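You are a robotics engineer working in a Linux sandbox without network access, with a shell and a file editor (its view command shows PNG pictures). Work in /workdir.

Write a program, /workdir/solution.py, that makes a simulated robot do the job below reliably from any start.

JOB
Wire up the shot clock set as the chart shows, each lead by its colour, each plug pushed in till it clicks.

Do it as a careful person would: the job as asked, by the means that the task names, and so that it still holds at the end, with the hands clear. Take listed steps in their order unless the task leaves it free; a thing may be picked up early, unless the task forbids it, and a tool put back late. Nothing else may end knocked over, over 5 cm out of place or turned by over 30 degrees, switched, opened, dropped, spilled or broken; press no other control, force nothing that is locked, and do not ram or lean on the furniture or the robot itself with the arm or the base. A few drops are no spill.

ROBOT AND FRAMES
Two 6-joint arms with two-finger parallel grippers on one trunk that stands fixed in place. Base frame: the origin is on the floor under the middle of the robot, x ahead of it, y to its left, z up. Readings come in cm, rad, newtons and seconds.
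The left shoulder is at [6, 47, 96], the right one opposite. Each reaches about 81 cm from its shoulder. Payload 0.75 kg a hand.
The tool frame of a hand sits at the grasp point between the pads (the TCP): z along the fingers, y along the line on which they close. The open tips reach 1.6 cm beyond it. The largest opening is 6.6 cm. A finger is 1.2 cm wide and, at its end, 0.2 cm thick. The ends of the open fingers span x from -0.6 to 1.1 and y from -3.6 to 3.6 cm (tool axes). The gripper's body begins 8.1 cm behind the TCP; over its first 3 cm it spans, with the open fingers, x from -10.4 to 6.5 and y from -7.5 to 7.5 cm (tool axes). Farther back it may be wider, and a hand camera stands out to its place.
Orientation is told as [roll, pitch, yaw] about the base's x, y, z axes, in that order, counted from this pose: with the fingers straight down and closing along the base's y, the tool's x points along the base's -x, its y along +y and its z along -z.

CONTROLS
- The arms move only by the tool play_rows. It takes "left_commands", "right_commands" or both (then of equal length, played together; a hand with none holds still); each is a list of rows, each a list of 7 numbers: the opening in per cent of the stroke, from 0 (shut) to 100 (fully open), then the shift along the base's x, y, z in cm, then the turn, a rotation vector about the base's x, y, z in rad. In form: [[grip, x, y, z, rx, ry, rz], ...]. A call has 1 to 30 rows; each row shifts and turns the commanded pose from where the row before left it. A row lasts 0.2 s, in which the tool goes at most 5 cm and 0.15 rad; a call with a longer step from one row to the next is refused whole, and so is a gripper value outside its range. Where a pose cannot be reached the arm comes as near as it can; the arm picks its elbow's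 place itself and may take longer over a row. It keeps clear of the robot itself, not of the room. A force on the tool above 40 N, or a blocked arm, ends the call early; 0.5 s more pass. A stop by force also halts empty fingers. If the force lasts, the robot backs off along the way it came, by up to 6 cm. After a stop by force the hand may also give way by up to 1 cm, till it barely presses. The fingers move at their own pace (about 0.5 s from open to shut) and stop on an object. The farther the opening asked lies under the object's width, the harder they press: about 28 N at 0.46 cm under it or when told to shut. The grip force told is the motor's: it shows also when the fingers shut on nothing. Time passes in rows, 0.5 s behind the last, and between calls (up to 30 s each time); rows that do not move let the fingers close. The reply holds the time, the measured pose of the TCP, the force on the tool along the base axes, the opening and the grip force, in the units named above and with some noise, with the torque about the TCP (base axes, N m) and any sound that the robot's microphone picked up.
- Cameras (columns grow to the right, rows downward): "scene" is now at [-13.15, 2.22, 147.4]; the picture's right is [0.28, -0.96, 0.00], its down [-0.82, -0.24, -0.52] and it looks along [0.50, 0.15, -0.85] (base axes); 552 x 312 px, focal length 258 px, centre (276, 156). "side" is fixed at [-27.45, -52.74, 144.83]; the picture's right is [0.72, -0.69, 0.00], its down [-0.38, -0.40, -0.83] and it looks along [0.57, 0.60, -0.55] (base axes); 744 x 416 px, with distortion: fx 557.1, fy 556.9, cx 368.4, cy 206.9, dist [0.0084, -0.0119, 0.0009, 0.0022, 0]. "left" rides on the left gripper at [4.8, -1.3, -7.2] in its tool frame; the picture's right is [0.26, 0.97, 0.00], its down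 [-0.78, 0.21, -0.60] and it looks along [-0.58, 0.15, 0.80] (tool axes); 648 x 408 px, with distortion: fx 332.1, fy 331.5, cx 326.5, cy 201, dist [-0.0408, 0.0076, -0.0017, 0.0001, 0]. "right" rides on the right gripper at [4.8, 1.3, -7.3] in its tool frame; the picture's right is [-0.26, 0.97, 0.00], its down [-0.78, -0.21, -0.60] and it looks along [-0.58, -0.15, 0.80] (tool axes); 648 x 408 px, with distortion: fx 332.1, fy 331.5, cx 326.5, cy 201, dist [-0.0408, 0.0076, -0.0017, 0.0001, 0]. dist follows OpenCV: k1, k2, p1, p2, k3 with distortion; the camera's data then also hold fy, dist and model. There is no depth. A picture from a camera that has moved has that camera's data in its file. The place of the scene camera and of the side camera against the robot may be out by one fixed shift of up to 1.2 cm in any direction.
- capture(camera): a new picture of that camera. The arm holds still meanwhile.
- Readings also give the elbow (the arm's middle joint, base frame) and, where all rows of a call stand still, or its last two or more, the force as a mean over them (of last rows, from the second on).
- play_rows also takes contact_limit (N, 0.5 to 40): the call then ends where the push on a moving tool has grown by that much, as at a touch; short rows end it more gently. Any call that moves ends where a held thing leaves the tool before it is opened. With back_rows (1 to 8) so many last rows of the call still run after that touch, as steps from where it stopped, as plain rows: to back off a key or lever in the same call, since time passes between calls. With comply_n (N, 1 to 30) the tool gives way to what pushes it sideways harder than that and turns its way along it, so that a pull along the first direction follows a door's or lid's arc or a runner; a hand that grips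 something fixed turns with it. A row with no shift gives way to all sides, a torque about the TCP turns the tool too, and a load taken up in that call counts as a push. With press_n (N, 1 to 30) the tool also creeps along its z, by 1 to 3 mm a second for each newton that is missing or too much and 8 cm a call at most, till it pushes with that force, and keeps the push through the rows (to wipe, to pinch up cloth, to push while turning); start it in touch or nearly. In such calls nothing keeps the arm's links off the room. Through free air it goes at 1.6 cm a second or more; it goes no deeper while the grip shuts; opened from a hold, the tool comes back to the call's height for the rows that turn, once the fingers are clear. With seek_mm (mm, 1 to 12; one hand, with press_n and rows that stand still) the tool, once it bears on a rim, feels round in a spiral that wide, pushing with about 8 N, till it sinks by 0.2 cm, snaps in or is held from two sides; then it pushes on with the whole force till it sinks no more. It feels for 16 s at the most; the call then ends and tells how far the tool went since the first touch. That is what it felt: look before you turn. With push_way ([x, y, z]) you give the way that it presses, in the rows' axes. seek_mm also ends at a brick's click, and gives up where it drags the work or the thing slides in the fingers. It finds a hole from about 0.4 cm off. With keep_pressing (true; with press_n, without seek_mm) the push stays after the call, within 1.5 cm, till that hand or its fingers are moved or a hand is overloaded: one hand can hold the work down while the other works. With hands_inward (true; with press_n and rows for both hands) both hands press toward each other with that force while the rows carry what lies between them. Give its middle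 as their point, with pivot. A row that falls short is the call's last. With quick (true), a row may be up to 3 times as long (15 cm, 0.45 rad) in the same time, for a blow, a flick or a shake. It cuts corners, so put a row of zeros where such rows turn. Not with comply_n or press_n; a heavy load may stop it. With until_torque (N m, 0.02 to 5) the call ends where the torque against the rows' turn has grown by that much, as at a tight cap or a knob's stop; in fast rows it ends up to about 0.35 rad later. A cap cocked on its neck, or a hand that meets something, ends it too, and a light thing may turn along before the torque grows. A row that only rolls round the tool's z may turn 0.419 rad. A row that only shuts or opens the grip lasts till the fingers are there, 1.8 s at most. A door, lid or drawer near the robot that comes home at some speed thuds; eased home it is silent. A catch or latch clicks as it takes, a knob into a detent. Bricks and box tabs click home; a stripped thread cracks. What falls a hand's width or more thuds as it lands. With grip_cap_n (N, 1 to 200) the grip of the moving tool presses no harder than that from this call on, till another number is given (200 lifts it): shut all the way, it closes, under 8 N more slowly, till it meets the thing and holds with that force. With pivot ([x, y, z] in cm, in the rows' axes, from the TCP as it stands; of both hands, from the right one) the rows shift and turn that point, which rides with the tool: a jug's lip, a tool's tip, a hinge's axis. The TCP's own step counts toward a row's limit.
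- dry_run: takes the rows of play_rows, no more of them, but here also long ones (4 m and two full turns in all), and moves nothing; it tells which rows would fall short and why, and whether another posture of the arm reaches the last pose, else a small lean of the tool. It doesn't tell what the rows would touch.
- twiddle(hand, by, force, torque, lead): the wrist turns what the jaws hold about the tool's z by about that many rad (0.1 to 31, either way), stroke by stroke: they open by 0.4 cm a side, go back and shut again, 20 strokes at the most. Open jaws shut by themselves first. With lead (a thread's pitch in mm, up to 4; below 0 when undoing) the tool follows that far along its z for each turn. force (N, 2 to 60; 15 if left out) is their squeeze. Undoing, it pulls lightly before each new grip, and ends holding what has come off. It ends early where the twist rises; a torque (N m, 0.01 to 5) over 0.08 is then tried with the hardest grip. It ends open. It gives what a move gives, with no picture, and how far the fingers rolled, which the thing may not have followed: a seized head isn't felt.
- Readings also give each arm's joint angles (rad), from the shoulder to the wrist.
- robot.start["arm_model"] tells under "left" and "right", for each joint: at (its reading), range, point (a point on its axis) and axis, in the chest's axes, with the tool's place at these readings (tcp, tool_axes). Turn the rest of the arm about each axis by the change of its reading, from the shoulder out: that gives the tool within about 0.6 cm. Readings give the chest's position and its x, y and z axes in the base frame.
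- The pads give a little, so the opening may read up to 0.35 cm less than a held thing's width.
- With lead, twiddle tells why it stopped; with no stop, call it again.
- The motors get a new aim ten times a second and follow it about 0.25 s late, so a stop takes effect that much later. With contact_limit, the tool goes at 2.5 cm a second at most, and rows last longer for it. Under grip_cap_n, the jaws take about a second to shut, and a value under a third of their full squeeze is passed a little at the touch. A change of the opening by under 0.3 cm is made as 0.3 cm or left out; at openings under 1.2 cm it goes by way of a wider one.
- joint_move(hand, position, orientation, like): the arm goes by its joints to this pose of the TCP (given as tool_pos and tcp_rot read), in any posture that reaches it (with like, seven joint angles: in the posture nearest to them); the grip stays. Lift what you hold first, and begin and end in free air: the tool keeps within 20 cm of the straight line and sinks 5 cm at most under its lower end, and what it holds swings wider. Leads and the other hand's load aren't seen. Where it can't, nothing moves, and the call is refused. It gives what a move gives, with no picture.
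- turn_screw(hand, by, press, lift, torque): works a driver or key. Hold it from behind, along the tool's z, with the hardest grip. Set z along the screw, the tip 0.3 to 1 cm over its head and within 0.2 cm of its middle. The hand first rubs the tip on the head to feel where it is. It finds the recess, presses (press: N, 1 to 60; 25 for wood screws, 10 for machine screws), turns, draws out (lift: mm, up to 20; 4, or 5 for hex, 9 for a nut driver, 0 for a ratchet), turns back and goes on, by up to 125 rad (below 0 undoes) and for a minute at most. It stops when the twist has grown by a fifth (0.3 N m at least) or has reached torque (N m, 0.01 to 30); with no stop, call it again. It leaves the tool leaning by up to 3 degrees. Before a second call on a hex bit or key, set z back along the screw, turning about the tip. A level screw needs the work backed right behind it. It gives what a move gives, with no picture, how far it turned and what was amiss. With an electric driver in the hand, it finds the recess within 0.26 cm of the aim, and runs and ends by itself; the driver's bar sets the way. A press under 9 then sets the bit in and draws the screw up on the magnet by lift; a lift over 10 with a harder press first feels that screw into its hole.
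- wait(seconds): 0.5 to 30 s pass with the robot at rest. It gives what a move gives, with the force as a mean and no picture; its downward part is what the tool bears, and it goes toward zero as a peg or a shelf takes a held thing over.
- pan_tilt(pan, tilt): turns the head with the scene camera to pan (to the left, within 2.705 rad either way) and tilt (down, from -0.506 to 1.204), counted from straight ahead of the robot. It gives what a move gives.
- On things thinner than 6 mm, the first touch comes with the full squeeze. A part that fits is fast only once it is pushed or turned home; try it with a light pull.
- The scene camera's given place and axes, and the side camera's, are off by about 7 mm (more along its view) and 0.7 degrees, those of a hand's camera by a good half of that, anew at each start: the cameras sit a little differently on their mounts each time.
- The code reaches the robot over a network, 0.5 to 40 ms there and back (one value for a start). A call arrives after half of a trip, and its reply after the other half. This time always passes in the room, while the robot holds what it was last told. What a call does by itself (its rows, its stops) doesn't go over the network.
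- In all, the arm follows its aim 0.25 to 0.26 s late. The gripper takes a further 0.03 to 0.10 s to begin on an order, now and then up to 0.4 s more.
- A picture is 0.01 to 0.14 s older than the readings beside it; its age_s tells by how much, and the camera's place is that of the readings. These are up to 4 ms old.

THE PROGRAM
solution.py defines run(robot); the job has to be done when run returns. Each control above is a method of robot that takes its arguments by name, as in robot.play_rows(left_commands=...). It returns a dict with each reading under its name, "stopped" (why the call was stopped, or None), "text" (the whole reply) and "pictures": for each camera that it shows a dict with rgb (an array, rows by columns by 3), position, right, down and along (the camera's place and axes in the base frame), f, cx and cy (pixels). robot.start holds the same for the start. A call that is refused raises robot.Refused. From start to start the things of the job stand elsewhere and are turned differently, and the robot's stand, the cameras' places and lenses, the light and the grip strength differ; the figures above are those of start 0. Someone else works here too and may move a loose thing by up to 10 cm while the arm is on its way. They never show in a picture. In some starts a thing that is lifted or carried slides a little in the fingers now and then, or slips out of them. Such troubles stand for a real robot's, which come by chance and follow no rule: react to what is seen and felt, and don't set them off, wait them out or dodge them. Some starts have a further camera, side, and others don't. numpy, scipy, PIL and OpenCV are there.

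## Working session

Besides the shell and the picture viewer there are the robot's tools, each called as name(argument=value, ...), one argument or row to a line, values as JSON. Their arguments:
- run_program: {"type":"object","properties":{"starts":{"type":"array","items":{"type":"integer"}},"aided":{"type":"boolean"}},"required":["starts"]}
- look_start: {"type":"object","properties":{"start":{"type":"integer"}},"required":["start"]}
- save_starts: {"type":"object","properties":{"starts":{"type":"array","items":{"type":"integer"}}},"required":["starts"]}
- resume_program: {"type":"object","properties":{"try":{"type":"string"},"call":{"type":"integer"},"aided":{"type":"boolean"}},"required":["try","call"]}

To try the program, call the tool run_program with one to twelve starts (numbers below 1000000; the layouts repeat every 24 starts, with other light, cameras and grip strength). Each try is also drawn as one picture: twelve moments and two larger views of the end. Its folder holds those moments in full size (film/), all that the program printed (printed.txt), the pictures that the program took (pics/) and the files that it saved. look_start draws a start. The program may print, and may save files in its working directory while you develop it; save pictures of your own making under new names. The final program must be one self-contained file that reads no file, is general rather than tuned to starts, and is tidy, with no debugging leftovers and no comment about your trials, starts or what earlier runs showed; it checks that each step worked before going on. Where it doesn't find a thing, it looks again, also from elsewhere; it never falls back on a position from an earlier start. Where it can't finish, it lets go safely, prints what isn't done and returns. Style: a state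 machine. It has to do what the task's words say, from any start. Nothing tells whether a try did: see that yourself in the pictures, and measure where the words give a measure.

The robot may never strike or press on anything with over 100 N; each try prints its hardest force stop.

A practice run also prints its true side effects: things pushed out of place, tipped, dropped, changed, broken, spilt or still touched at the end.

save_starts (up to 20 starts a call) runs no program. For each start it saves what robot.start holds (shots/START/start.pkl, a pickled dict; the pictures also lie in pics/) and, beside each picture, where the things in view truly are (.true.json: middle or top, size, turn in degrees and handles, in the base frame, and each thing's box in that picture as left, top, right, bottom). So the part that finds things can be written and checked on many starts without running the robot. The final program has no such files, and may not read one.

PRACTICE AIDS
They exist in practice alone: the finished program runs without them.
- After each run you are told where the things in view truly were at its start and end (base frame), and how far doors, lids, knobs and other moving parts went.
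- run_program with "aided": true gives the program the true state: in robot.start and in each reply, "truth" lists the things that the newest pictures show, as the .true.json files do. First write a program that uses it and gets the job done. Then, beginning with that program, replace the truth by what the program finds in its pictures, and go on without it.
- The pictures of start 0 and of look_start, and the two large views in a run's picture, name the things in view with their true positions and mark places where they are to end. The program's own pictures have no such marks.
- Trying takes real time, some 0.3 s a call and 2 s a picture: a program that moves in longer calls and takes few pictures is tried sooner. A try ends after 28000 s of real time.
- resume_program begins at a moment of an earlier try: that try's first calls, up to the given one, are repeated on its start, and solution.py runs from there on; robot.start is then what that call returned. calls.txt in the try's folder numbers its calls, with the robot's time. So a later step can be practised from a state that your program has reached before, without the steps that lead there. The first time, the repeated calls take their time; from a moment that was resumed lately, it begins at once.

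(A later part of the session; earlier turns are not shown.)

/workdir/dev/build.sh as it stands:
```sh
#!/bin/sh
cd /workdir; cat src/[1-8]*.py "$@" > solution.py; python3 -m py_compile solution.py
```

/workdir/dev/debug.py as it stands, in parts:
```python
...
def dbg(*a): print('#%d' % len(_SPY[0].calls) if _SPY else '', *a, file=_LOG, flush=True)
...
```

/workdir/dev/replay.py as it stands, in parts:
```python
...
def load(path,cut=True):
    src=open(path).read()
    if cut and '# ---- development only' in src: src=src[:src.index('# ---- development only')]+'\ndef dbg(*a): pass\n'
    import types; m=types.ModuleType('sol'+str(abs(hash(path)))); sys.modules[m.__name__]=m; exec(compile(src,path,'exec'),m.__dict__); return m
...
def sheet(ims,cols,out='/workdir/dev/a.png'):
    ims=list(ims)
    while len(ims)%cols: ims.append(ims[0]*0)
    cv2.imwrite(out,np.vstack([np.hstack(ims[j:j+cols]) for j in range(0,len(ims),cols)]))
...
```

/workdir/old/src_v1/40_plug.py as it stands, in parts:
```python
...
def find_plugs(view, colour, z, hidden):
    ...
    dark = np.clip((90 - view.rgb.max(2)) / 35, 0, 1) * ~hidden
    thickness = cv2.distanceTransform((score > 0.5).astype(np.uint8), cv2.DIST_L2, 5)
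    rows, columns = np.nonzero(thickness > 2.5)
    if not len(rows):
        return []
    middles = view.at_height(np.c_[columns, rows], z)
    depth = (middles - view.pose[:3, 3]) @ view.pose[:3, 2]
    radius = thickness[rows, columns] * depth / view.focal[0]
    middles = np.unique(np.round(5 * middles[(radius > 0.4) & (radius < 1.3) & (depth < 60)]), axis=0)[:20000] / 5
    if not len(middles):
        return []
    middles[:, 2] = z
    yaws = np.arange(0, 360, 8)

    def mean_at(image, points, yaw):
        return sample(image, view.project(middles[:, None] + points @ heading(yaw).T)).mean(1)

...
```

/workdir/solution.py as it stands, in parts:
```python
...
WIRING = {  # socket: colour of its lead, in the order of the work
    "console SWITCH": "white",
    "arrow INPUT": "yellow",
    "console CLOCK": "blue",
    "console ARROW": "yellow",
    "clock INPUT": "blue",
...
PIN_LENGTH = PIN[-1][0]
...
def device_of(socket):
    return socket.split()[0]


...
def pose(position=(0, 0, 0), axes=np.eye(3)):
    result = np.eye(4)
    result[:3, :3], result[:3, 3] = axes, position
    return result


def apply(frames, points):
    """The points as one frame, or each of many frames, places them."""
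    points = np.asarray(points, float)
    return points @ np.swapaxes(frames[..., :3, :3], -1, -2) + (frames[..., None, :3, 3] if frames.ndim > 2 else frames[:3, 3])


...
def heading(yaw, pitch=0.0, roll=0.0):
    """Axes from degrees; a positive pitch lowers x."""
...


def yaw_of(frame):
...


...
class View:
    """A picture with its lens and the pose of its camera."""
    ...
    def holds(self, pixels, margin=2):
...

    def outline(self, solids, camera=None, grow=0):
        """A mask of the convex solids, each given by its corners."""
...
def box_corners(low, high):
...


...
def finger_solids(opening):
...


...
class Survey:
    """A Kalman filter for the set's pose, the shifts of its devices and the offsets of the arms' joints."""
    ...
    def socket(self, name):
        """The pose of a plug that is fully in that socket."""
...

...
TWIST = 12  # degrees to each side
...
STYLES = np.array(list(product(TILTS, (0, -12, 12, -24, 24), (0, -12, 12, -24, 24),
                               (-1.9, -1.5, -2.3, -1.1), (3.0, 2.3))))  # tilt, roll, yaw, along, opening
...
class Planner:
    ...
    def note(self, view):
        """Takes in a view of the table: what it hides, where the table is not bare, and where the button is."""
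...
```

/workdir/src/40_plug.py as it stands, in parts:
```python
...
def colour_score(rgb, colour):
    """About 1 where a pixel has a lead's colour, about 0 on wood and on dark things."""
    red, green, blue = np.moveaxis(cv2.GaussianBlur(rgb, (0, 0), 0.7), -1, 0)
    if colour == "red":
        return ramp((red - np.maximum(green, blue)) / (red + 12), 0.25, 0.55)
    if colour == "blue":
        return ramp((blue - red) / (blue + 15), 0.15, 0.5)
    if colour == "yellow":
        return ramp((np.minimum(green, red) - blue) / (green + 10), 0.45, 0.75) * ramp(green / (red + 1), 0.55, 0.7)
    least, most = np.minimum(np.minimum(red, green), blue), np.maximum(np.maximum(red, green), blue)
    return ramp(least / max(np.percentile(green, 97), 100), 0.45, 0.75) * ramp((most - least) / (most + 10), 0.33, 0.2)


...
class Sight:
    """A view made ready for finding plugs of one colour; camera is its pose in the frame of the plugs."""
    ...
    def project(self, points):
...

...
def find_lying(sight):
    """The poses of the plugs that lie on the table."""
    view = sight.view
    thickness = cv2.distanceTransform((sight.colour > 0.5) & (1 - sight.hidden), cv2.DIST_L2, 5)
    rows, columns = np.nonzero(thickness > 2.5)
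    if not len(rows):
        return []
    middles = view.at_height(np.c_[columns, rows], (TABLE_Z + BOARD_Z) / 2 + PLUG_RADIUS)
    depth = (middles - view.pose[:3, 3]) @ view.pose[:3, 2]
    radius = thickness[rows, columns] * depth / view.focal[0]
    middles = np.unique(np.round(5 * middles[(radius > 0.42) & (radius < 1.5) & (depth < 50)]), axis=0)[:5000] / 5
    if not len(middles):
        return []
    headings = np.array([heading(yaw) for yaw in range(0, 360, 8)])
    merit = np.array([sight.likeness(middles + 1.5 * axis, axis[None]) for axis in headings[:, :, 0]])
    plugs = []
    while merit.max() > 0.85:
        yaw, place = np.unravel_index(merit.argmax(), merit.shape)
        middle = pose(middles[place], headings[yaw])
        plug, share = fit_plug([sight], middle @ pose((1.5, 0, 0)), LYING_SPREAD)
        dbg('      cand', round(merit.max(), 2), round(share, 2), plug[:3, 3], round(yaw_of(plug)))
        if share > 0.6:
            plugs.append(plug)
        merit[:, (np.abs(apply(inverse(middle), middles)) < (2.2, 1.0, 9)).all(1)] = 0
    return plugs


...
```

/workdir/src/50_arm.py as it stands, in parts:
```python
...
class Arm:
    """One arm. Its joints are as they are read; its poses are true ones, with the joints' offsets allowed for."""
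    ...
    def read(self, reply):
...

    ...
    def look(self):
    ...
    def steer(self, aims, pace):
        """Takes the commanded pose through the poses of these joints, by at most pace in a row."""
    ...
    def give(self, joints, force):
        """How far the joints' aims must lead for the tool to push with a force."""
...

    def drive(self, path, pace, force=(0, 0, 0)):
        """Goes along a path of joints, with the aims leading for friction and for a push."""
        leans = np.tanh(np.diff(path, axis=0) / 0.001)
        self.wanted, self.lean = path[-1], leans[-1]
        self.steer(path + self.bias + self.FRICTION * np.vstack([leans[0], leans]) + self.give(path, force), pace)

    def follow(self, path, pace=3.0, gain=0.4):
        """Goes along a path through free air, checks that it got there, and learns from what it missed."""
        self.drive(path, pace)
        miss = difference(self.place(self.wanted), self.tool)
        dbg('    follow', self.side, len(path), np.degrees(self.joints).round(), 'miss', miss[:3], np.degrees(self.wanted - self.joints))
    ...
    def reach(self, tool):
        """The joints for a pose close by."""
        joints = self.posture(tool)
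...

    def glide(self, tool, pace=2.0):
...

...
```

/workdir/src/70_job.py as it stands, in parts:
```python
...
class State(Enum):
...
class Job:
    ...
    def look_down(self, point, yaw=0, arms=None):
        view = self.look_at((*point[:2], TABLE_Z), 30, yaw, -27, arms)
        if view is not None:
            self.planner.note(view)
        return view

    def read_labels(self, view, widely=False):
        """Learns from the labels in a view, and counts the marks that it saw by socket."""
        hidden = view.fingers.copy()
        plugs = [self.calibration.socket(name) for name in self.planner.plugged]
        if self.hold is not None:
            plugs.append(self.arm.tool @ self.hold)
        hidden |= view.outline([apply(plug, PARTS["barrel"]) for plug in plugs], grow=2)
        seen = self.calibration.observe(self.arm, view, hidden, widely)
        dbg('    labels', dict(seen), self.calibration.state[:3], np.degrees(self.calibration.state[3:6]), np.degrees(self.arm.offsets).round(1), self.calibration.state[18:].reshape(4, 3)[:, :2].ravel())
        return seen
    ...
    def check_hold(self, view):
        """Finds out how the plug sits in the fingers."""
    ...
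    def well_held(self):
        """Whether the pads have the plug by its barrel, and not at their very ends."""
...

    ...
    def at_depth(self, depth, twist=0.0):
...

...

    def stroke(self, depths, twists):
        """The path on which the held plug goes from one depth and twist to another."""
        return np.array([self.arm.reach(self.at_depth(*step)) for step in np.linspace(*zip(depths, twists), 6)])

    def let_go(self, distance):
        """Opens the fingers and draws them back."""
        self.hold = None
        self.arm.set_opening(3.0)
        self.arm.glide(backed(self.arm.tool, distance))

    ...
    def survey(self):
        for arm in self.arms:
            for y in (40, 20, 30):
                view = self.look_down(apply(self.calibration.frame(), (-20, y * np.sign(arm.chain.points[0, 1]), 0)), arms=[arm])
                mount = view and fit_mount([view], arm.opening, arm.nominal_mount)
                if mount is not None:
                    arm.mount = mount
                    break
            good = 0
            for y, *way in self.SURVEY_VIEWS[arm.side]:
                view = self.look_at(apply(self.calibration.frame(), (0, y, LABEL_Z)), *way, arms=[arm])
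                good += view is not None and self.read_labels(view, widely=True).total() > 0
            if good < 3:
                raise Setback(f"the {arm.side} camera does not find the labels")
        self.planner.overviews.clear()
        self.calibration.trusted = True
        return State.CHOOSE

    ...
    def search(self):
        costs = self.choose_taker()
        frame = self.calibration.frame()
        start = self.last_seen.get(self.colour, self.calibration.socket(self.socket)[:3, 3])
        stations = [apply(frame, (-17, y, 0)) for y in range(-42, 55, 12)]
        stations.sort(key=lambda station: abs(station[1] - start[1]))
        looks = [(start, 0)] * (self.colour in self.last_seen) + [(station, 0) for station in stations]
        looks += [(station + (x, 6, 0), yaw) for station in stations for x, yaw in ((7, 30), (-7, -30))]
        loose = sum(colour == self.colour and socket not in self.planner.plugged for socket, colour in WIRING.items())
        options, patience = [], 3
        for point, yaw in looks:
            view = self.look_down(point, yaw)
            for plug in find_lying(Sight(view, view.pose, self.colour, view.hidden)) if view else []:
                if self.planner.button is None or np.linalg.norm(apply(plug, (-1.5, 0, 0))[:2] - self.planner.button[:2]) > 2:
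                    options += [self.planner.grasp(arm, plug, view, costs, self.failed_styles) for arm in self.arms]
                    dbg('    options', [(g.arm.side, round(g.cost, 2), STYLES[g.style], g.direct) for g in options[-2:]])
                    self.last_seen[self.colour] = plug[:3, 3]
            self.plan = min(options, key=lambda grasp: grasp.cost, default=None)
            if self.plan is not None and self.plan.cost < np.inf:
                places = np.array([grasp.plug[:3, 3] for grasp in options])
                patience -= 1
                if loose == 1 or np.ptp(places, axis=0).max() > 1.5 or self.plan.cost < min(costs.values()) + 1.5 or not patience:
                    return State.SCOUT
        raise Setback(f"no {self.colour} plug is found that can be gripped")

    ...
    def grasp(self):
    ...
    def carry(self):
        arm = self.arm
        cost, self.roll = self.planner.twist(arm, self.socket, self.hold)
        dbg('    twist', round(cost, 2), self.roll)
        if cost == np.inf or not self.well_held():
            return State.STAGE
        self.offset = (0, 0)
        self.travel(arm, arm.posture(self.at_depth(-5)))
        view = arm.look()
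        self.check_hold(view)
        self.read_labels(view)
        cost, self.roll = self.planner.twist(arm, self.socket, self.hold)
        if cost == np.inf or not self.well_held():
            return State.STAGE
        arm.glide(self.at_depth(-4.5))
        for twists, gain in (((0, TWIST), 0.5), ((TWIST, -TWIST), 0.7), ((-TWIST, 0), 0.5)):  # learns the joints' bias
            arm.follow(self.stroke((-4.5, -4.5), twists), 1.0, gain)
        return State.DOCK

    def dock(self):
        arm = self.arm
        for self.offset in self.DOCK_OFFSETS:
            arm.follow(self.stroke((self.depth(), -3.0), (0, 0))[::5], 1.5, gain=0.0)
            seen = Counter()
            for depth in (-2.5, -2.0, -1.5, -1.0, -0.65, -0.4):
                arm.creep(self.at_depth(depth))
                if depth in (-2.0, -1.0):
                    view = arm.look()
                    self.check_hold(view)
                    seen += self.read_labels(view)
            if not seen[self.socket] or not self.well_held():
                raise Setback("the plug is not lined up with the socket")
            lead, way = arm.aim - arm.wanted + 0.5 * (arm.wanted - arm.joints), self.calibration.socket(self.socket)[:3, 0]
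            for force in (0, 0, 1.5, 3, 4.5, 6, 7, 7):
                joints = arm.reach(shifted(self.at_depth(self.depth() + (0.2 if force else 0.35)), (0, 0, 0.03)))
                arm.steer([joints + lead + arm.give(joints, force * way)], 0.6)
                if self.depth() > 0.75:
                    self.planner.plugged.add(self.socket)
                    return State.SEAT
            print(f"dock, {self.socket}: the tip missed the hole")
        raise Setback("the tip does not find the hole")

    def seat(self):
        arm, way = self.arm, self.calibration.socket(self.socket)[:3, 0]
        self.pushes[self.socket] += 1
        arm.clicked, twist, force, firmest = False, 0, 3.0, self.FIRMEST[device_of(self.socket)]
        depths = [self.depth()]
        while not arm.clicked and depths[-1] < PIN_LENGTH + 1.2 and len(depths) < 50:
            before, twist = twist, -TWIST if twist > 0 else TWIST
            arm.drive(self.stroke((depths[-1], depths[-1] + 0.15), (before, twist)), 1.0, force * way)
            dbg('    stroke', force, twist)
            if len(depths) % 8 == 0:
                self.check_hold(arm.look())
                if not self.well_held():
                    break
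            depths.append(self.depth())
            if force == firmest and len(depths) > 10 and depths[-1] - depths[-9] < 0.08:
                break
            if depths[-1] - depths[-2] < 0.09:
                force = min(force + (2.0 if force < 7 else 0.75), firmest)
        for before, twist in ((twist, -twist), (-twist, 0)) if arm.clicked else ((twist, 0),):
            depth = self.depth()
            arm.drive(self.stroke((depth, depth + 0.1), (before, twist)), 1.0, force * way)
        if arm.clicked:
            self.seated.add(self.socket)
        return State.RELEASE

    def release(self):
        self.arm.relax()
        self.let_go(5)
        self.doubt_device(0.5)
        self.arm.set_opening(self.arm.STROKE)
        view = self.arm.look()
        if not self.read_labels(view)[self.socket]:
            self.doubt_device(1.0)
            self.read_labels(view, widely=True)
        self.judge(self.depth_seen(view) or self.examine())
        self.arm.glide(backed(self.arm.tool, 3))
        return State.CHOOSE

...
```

View /workdir/dev/a.png

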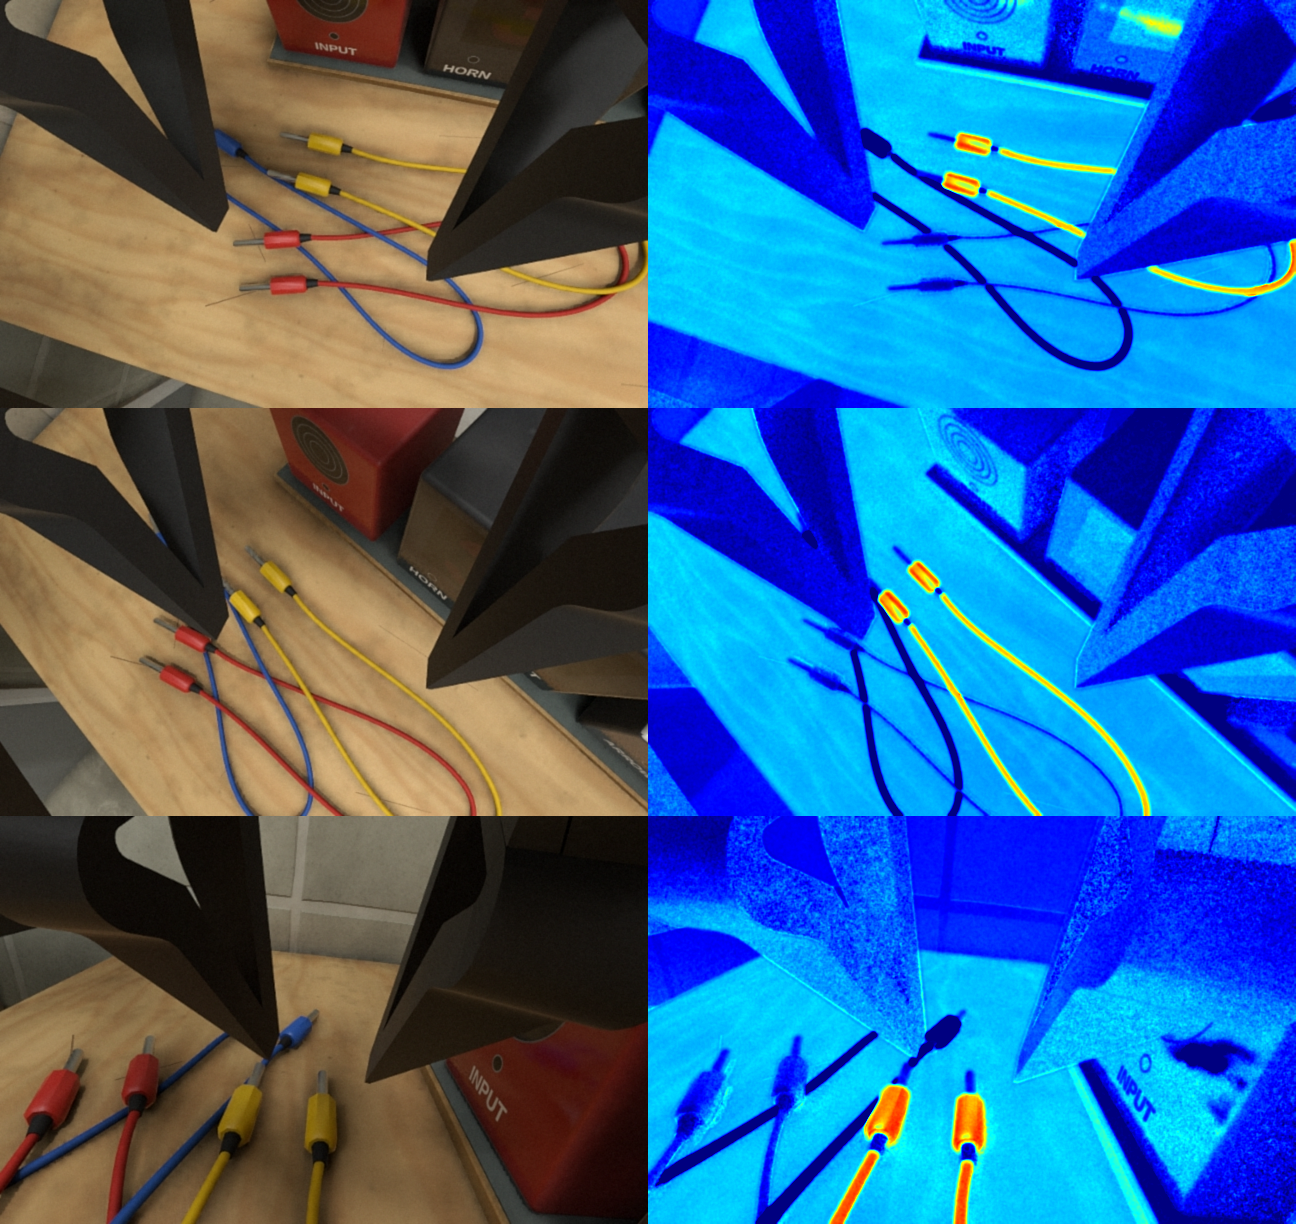

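```bash
cd /workdir && python3 - <<'E'
p='src/40_plug.py'; s=open(p).read()
s=s.replace("(red + 12), 0.25, 0.55)","(red + 12), 0.28, 0.48)").replace("(blue + 15), 0.15, 0.5)","(blue + 15), 0.16, 0.38)").replace("(green + 10), 0.45, 0.75)","(green + 10), 0.41, 0.6)")
s=s.replace("(radius > 0.42)","(radius > 0.4)")
open(p,'w').write(s)
p='src/70_job.py'; s=open(p).read()
a=s.index("    def seat(self):"); b=s.index("    def release(self):")
s=s[:a]+'''    def seat(self):
        """Twisting eases the plug in under a push that is too light to slide the device."""
        arm, firmest = self.arm, self.FIRMEST[device_of(self.socket)]
        self.pushes[self.socket] += 1
        arm.clicked, force = False, 3.0
        depths = [self.push(0.3, (0, TWIST), force)]
        while not arm.clicked and depths[-1] < PIN_LENGTH + 1.0 and len(depths) < 30:
            loose = depths[-1] < 1.6
            depths.append(self.push(0.45 if loose else 0.22, (TWIST, -TWIST, TWIST), force))
            lacking = (0.4 if loose else 0.2) - (depths[-1] - depths[-2])
            force = np.clip(force + (5 if loose else 10) * lacking, -2, firmest)
            if len(depths) % 7 == 0 and not arm.clicked:
                self.check_hold(arm.look())
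                depths = list(np.add(depths, self.depth() - depths[-1]))
                if not self.well_held() or (force == firmest and depths[-1] - depths[-5] < 0.08):
                    break
        if arm.clicked:
            self.seated.add(self.socket)
        self.push(0.1, (TWIST, -TWIST, 0) if arm.clicked else (TWIST, 0), force - 1)
        return State.RELEASE

'''+s[b:]
a=s.index("    def stroke(self"); b=s.index("    def let_go")
s=s[:a]+'''    def strokes(self, depths, twists):
        """The path on which the held plug goes evenly from one depth to another while it turns through the twists."""
        twists = np.hstack([twists[0], *(np.linspace(a, b, 2 + abs(b - a) // 7)[1:] for a, b in zip(twists, twists[1:]))])
        return np.array([self.arm.reach(self.at_depth(*step)) for step in zip(np.linspace(*depths, len(twists)), twists)])

    def push(self, advance, twists, force):
        """Turns the plug through the twists while pushing it. Gives its depth after that."""
        depth = self.depth()
        self.arm.drive(self.strokes((depth, depth + advance), twists), 1.0, force * self.calibration.socket(self.socket)[:3, 0])
        dbg('    stroke', round(float(force), 1), twists)
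        return self.depth()

'''+s[b:]
s=s.replace('''        arm.glide(self.at_depth(-4.5))
        for twists, gain in (((0, TWIST), 0.5), ((TWIST, -TWIST), 0.7), ((-TWIST, 0), 0.5)):  # learns the joints' bias
            arm.follow(self.stroke((-4.5, -4.5), twists), 1.0, gain)
''','''        arm.glide(self.at_depth(-4.5, TWIST))
        for twists, gain in (((TWIST, -TWIST), 0.8), ((-TWIST, 0), 0.5)):  # learns the joints' bias for the twisting
            arm.follow(self.strokes((-4.5, -4.5), twists), 1.0, gain)
''')
s=s.replace("arm.follow(self.stroke((self.depth(), -3.0), (0, 0))[::5], 1.5, gain=0.0)","arm.follow(self.strokes((self.depth(), -3.0), (0, 0)), 1.5, gain=0.0)")
s=s.replace('''            self.planner.note(view)
        return view
''','''            self.planner.note(view)
            for colour in set(WIRING.values()) - set(self.last_seen):
                for plug in self.lying(view, colour):
                    self.last_seen[colour] = plug[:3, 3]
        return view

    def lying(self, view, colour):
        """The plugs in a view of the table; the hand switch's button is none."""
        button = self.planner.button
        return [plug for plug in find_lying(Sight(view, view.pose, colour, view.hidden))
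                if button is None or np.linalg.norm(apply(plug, (-1.5, 0, 0))[:2] - button[:2]) > 2]
''')
s=s.replace('''            for plug in find_lying(Sight(view, view.pose, self.colour, view.hidden)) if view else []:
                if self.planner.button is None or np.linalg.norm(apply(plug, (-1.5, 0, 0))[:2] - self.planner.button[:2]) > 2:
                    options += [self.planner.grasp(arm, plug, view, costs, self.failed_styles) for arm in self.arms]
                    dbg('    options', [(g.arm.side, round(g.cost, 2), STYLES[g.style], g.direct) for g in options[-2:]])
                    self.last_seen[self.colour] = plug[:3, 3]
''','''            for plug in self.lying(view, self.colour) if view else []:
                options += [self.planner.grasp(arm, plug, view, costs, self.failed_styles) for arm in self.arms]
                dbg('    options', *[(g.arm.side, round(float(g.cost), 2), STYLES[g.style].tolist(), bool(g.direct)) for g in options[-2:] if g.cost < np.inf])
                self.last_seen[self.colour] = plug[:3, 3]
''')
s=s.replace("looks = [(start, 0)] * (self.colour in self.last_seen)","looks = [(start - (3, 0, 0), 0)] * (self.colour in self.last_seen)")
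s=s.replace("for y in (40, 20, 30):","for y in (34, 20, 44):")
open(p,'w').write(s)
p='src/50_arm.py'; s=open(p).read()
s=s.replace('''        leans = np.tanh(np.diff(path, axis=0) / 0.001)
        self.wanted, self.lean = path[-1], leans[-1]
        self.steer(path + self.bias + self.FRICTION * np.vstack([leans[0], leans]) + self.give(path, force), pace)
''','''        leans = np.tanh(np.diff(path, axis=0) / 0.001)
        aims = []
        for i, lean in enumerate(leans):
            reverses = np.abs(lean - (leans[i - 1] if i else self.lean)).max() > 1.5 and np.any(force)
            aims += [joints + self.FRICTION * lean for joints in path[i + 1 - reverses:i + 2]]
        self.wanted, self.lean = path[-1], leans[-1]
        self.steer(aims + self.bias + self.give(np.array(aims), force), pace)
''')
s=s.replace("reverses = np.abs(lean - (leans[i - 1] if i else self.lean)).max() > 1.5 and np.any(force)","reverses = bool(np.any(force)) and (i == 0 or np.abs(lean - leans[i - 1]).max() > 1.5)")
s=s.replace("path[i + 1 - reverses:i + 2]","path[i if reverses else i + 1:i + 2]")
open(p,'w').write(s)
E
sh dev/build.sh dev/debug.py; cat > dev/f1.py <<'E'
import pickle,numpy as np,sys,time,json,glob
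sys.path.insert(0,'dev')
from replay import *
S=load('solution.py'); hit=miss=false=0; t0=time.time(); n=0
for k in range(40):
    st=pickle.load(open('shots/%d/start.pkl'%k,'rb'))
    class R: start=st
    for cam in ('left','right'):
        A=S.Arm(R,cam,S.Survey()); v=S.View(st['pictures'][cam]); v.fingers=v.outline(S.finger_solids(6.6),A.mount,grow=8)
        T=[t for f in glob.glob('shots/%d/pics/*.true.json'%k) for t in json.load(open(f))['things']]
        B=[S.apply(S.pose(t['centre'],S.heading(t['yaw'])),S.box_corners(-np.array(t['size'])/2,np.array(t['size'])/2)) for t in T if t['name'] in('game horn','shot clock','game console','possession arrow')]
        hid=v.fingers|v.outline(B,grow=25)
        for c in ('red','blue','yellow','white'):
            P={tuple(t['centre']) for t in T if t['name']==c+' plug'}; F=S.find_lying(S.Sight(v,v.pose,c,hid)); n+=1
            F=[f for f in F if 15<f[0,3]<55]
            for p in P:
                px=v.project(np.array([p])+[[0,-3.5,0],[0,3.5,0],[0,0,0]])
                if not v.holds(px,15).all() or hid[px[:,1].astype(int),px[:,0].astype(int)].any() or np.linalg.norm(p-v.pose[:3,3])>46: continue
                if any(np.linalg.norm(f[:2,3]-p[:2])<4 and f[1,0]>0 for f in F): hit+=1
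                else: miss+=1; print('miss',k,cam,c,p,[(f[:3,3],round(S.yaw_of(f))) for f in F])
            for f in F:
                if not any(np.linalg.norm(f[:2,3]-p[:2])<4 for p in P) or f[1,0]<0: false+=1; print('false',k,cam,c,f[:3,3],round(S.yaw_of(f)))
print(hit,miss,false,(time.time()-t0)/n)
E
python3 dev/f1.py
```

```text
false 0 left yellow [36.82 30.23 73.96] -130
miss 8 left yellow (44.1, 32.3, 73.7) []
false 9 left red [53.62 32.04 74.32] -96
miss 15 left yellow (47.3, 34.8, 73.7) []
miss 15 left yellow (43.3, 34.8, 73.7) []
miss 17 right white (42.9, -12.8, 74.8) []
false 19 right red [ 27.59 -16.97  74.14] 163
miss 20 left yellow (45.1, 33.6, 73.8) []
miss 20 left yellow (41.2, 32.9, 73.8) []
false 21 right red [ 27.64 -18.03  74.13] 164
miss 26 right white (41.8, -16.7, 74.8) []
miss 30 left yellow (36.2, 39.5, 73.7) []
miss 30 left yellow (40.1, 38.8, 73.7) []
miss 31 left yellow (40.3, 37.7, 73.7) []
miss 31 left yellow (44.3, 37.8, 73.7) []
false 31 right white [ 39.42 -11.09  74.15] -91
false 34 left blue [31.51 25.04 74.21] -106
miss 34 right white (45.9, -12.8, 74.8) [(array([ 45.73, -15.94,  74.13]), -94)]
false 34 right white [ 45.73 -15.94  74.13] -94
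miss 37 left yellow (44.8, 32.9, 73.7) []
miss 37 left yellow (40.9, 33.7, 73.7) []
114 14 7 0.17905450314283372
```

```bash
cd /workdir && cat > dev/f2.py <<'E'
import pickle,numpy as np,sys,time,json,glob
sys.path.insert(0,'dev')
from replay import *
S=load('solution.py'); S.dbg=print; ims=[]
for k,cam,c,p in ((0,'left','yellow',(37,32,73.7)),(8,'left','yellow',(44,32,73.7)),(15,'left','yellow',(45,35,73.7)),(17,'right','white',(43,-13,74.8)),(20,'left','yellow',(43,33,73.7)),(30,'left','yellow',(38,39,73.7)),(31,'right','white',(39,-10,74.8)),(34,'right','white',(46,-13,74.8)),(34,'left','blue',(31.5,26,74)),(19,'right','red',(27.6,-17,74.1))):
    st=pickle.load(open('shots/%d/start.pkl'%k,'rb')); v=S.View(st['pictures'][cam]); si=S.Sight(v,v.pose,c,np.zeros(v.rgb.shape[:2],bool)); print(k,c); 
    x,y=v.project(p); cut=lambda im:cv2.resize(cv2.getRectSubPix(im,(90,70),(float(x),float(y))),None,fx=3,fy=3,interpolation=cv2.INTER_CUBIC)
    si.hidden[:]=1; si.hidden[max(int(y)-50,0):int(y)+50,max(int(x)-70,0):int(x)+70]=0; S.find_lying(si)
    ims.append(np.vstack([cut(v.rgb[...,::-1].astype(np.uint8)),cut((np.dstack([si.dark,si.colour,si.colour])*255).astype(np.uint8))]))
sheet(ims,5)
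E
python3 dev/f2.py
```

```text
0 yellow
      cand 1.18 0.85 [40.97 35.85 74.25] 54
      cand 1.02 0.79 [38.67 39.45 74.17] 90
      cand 1.01 0.74 [36.82 30.23 73.96] -130
8 yellow
15 yellow
17 white
      cand 1.42 0.98 [ 44.14 -14.05  74.25] 91
20 yellow
30 yellow
31 white
      cand 1.16 0.87 [39.75 -8.21 73.93] 87
34 white
      cand 1.43 0.96 [ 46.15 -13.1   74.11] 82
34 blue
      cand 0.93 0.77 [31.51 25.04 74.21] -106
19 red
      cand 0.97 0.56 [ 29.69 -18.12  74.06] -100
```

View /workdir/dev/a.png

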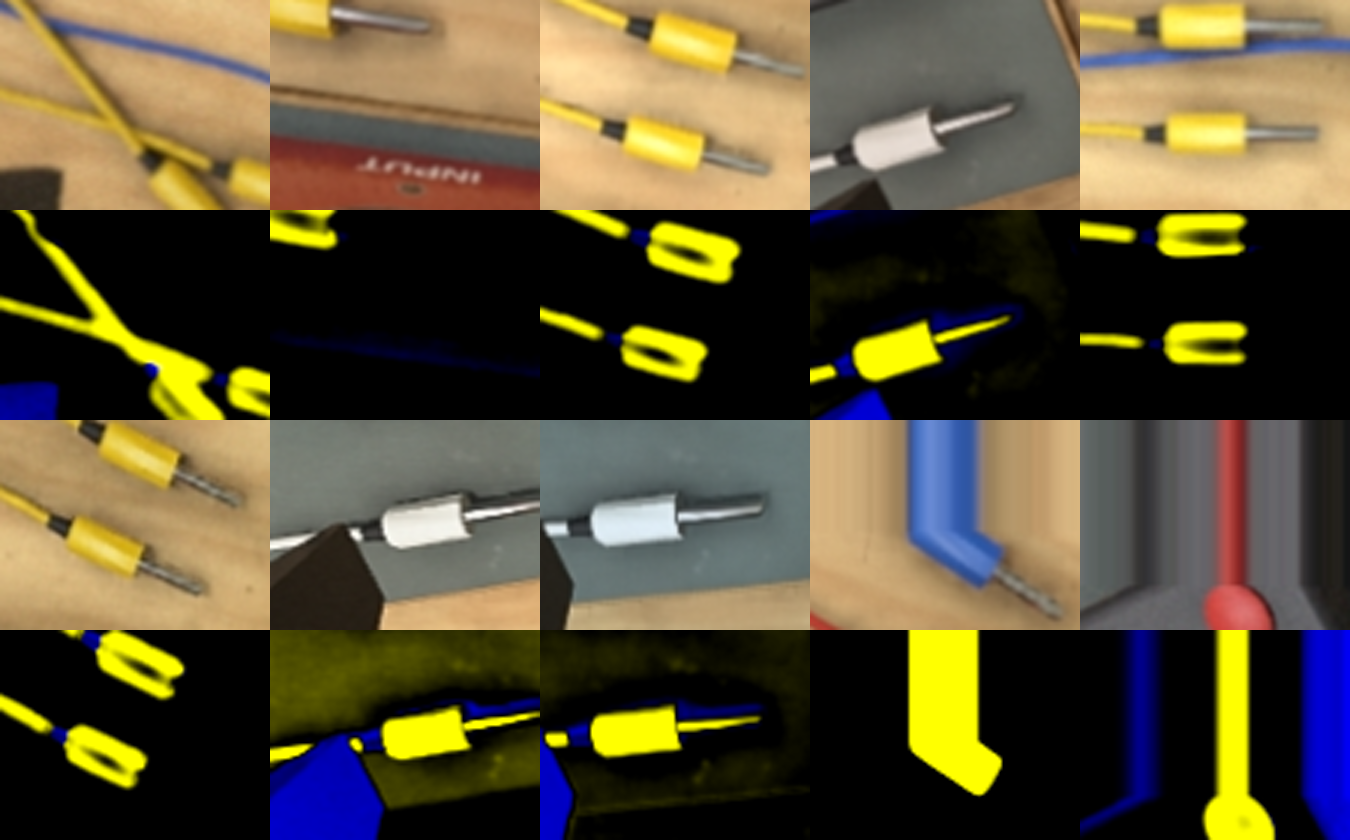

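```bash
cd /workdir; wc -l src/*.py; cat src/40_plug.py
```

```text
  138 src/10_geometry.py
  127 src/20_camera.py
  216 src/30_face.py
  168 src/40_plug.py
  211 src/50_arm.py
  224 src/60_room.py
  474 src/70_job.py
 1558 total
# ---------------------------------------------------------------------------- plugs in the picture

def ramp(values, zero, one):
    return np.clip((values - zero) / (one - zero), 0, 1)


def colour_score(rgb, colour):
    """About 1 where a pixel has a lead's colour, about 0 on wood and on dark things."""
    red, green, blue = np.moveaxis(cv2.GaussianBlur(rgb, (0, 0), 0.7), -1, 0)
    if colour == "red":
        return ramp((red - np.maximum(green, blue)) / (red + 12), 0.28, 0.48)
    if colour == "blue":
        return ramp((blue - red) / (blue + 15), 0.16, 0.38)
    if colour == "yellow":
        return ramp((np.minimum(green, red) - blue) / (green + 10), 0.41, 0.6) * ramp(green / (red + 1), 0.55, 0.7)
    least, most = np.minimum(np.minimum(red, green), blue), np.maximum(np.maximum(red, green), blue)
    return ramp(least / max(np.percentile(green, 97), 100), 0.45, 0.75) * ramp((most - least) / (most + 10), 0.33, 0.2)


def lathe(profile, sides):
    angles = (np.arange(sides) + 0.5) * 2 * np.pi / sides
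    return np.array([(x, radius * np.cos(a), radius * np.sin(a)) for x, radius in profile for a in angles])


PARTS = {"pin": lathe(PIN, 16), "barrel": lathe(BARREL, 8), "boot": lathe(BOOT, 12), "cable": lathe(CABLE, 12)}
# Places in a plug's picture, as (weight of its colour, weight of darkness, places along it, places across it).
PROBES = [(1.0, 0.0, np.linspace(-2.2, -0.25, 5), (-0.5, 0, 0.5)),
          (-0.4, 0.0, (-2.5, -1.5, -0.5), (-1.15, 1.15)),
          (-0.5, 0.0, (1.2, 1.7, 2.2, 2.7), (0,)),
          (-0.3, 0.4, (-3.25, -3.45, -3.65), (-0.15, 0.15)),
          (0.3, 0.0, (-4.3, -4.7), (0,))]
LYING_SPREAD = np.array([0.5, 0.5, 0.4, 0.4, 0.07, 0.15])
HELD_SPREAD = np.array([0.25, 0.06, 0.25, 0.4, 0.1, 0.03])
PLUGGED_SPREAD = np.array([0.3, 0.05, 0.03, 0.4, 0.03, 0.03])
SLIPS = np.array([pose((x - 2, 0, z), heading(0, pitch)) @ pose((2, 0, 0))
                  for x, z, pitch in product(np.arange(-12, 13) / 10, np.arange(-10, 11) / 10, range(-24, 25, 4))])
DEPTHS = np.array([pose((x, 0, 0)) for x in np.arange(-2.5, 0.4, 0.05)])


class Sight:
    """A view made ready for finding plugs of one colour; camera is its pose in the frame of the plugs."""

    def __init__(self, view, camera, colour, hidden):
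        self.view, self.camera, self.hidden = view, camera, hidden.astype(np.uint8)
        self.colour = colour_score(view.rgb, colour)
        self.dark = ramp(cv2.GaussianBlur(view.rgb.max(2), (0, 0), 0.7), 90, 20)
        self.plain = cv2.GaussianBlur(np.sqrt(view.rgb + 4), (0, 0), 0.7) / 2

    def project(self, points):
        return self.view.project(points, self.camera)

    def shows(self, pixels):
        return self.view.holds(pixels) & (sample(self.hidden, pixels) == 0)

    def contour(self, plug):
        """The outline of each part of a plug, as its points, their pixels and the outward normals there."""
        eye, covered, result = apply(inverse(plug), self.camera[:3, 3])[0], [], {}
        for name in sorted(PARTS, key=lambda name: max(PARTS[name][:, 0].min() - eye, eye - PARTS[name][:, 0].max())):
            corners = PARTS[name]
            flat = self.project(apply(plug, corners)).astype(np.float32)
            order = cv2.convexHull(flat, returnPoints=False)[:, 0]
            points, normals = [], []
            for a, b in zip(order, np.roll(order, -1)):
                count = max(1, round(np.linalg.norm(flat[b] - flat[a]) / 2))
                points += [corners[a] + (corners[b] - corners[a]) * (i + 0.5) / count for i in range(count)]
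                normals += [unit(flat[b] - flat[a])[::-1] * (1, -1)] * count
            points, normals = np.array(points), np.array(normals)
            pixels = self.project(apply(plug, points))
            outer = points[:, 0] > CABLE[0][0] - 0.01
            outer &= [all(cv2.pointPolygonTest(hull, pixel, True) < -1.5 for hull in covered) for pixel in map(tuple, pixels)]
            if outer.any():
                result[name] = points[outer], pixels[outer], normals[outer]
            covered.append(flat[order])
        return result

    def likeness(self, origins, axes):
        """How well the colours suit a plug at each origin that points along its axis."""
        scores = np.dstack([self.colour, self.dark]) * (1 - self.hidden[..., None])
        sides = unit(np.cross(axes, origins - self.camera[:3, 3]))
        merit = 0
        for *weights, alongs, acrosses in PROBES:
            along, across = np.array(list(product(alongs, acrosses))).T[..., None]
            points = origins[:, None] + along * axes[:, None] + across * sides[:, None]
            merit = merit + sample(scores, self.project(points)).mean(1) @ weights
        return merit

    def sharpness(self, guess, plugs):
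        """How much of the outline lies on edges, for each of many poses near the guess."""
        points, _, normals = (np.vstack(column)[::2] for column in zip(*self.contour(guess).values()))
        pixels = self.project(apply(plugs, points))
        change = sample(self.plain, pixels + 2 * normals) - sample(self.plain, pixels - 2 * normals)
        shown = self.shows(pixels)
        return (np.tanh(np.linalg.norm(change, axis=2)) * shown).sum(1) / (shown.sum(1) + 5)


def fit_plug(sights, guess, spread, rough=True):
    """Fits the plug's outline to the sights. spread tells how far off the guess may be, in its own axes.

    Gives the pose, and the share of the outline behind the pin that was found there.
    """
    def placed(step):
        return guess @ pose(step[:3], turn(step[3:] * (0, 1, 1)) @ turn(step[3:] * (1, 0, 0)))

    step = np.zeros(6)
    for reach in (8, 5, 3, 2, 2) if rough else (3, 3, 2, 2):
        pairs = []
        for sight in sights:
            images = {"barrel": sight.colour, "boot": 2 * sight.dark} if reach > 3 else dict.fromkeys(PARTS, sight.plain)
            for name, (points, pixels, normals) in sight.contour(placed(step)).items():
                shown = sight.shows(pixels[None])[0]
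                if name in images and shown.any():
                    edges, found = find_edges(images[name], pixels[shown], normals[shown], reach, 0.2)
                    pairs.append((name, sight, points[shown], normals[shown], edges, found))

        def misses(trial, without=None):
            frame = placed(trial)
            return np.concatenate([[]] + [((sight.project(apply(frame, points)) - edges) * normals).sum(1)[found]
                                          for name, sight, points, normals, edges, found in pairs if name != without])

        step = least_squares(lambda trial: np.r_[soften(misses(trial) * 4 / reach, 1.0) / 2, trial / spread], step).x
    expected = sum(len(points) for name, _, points, *_ in pairs if name != "pin")
    return placed(step), np.sum(np.abs(misses(step, "pin")) < 1) / max(expected, 20)


def find_lying(sight):
    """The poses of the plugs that lie on the table."""
    view = sight.view
    thickness = cv2.distanceTransform((sight.colour > 0.5) & (1 - sight.hidden), cv2.DIST_L2, 5)
    rows, columns = np.nonzero(thickness > 2.5)
    if not len(rows):
        return []
    middles = view.at_height(np.c_[columns, rows], (TABLE_Z + BOARD_Z) / 2 + PLUG_RADIUS)
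    depth = (middles - view.pose[:3, 3]) @ view.pose[:3, 2]
    radius = thickness[rows, columns] * depth / view.focal[0]
    middles = np.unique(np.round(5 * middles[(radius > 0.4) & (radius < 1.5) & (depth < 50)]), axis=0)[:5000] / 5
    if not len(middles):
        return []
    headings = np.array([heading(yaw) for yaw in range(0, 360, 8)])
    merit = np.array([sight.likeness(middles + 1.5 * axis, axis[None]) for axis in headings[:, :, 0]])
    plugs = []
    while merit.max() > 0.85:
        yaw, place = np.unravel_index(merit.argmax(), merit.shape)
        middle = pose(middles[place], headings[yaw])
        plug, share = fit_plug([sight], middle @ pose((1.5, 0, 0)), LYING_SPREAD)
        dbg('      cand', round(merit.max(), 2), round(share, 2), plug[:3, 3], round(yaw_of(plug)))
        if share > 0.6:
            plugs.append(plug)
        merit[:, (np.abs(apply(inverse(middle), middles)) < (2.2, 1.0, 9)).all(1)] = 0
    return plugs


def find_near(sight, guess, steps, spread):
    """The pose of a plug that is at the guess or about one of the steps from it, or None."""
    plugs = guess @ steps
    likeness = sight.likeness(plugs[:, :3, 3], plugs[:, :3, 0])
    merit = sight.sharpness(guess, plugs) + 0.25 * likeness
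    ends = apply(steps, [(2, 0, 0), (-4, 0, 0)])
    best, best_share = fit_plug([sight], guess, spread, rough=False)
    best_share += 0.05
    dbg('      near', round(likeness.max(), 2), apply(inverse(guess), best[:3, 3]), round(best_share, 2))
    for _ in range(8):
        index = merit.argmax()
        plug, share = fit_plug([sight], plugs[index], spread, rough=False)
        if share > best_share:
            dbg('        or', round(merit[index], 2), apply(inverse(guess), plug[:3, 3]), round(share, 2))
            best, best_share = plug, share
        merit[np.abs(ends - ends[index]).max((1, 2)) < 0.25] = 0
    return best if likeness.max() > 0.5 and best_share > 0.55 else None
```

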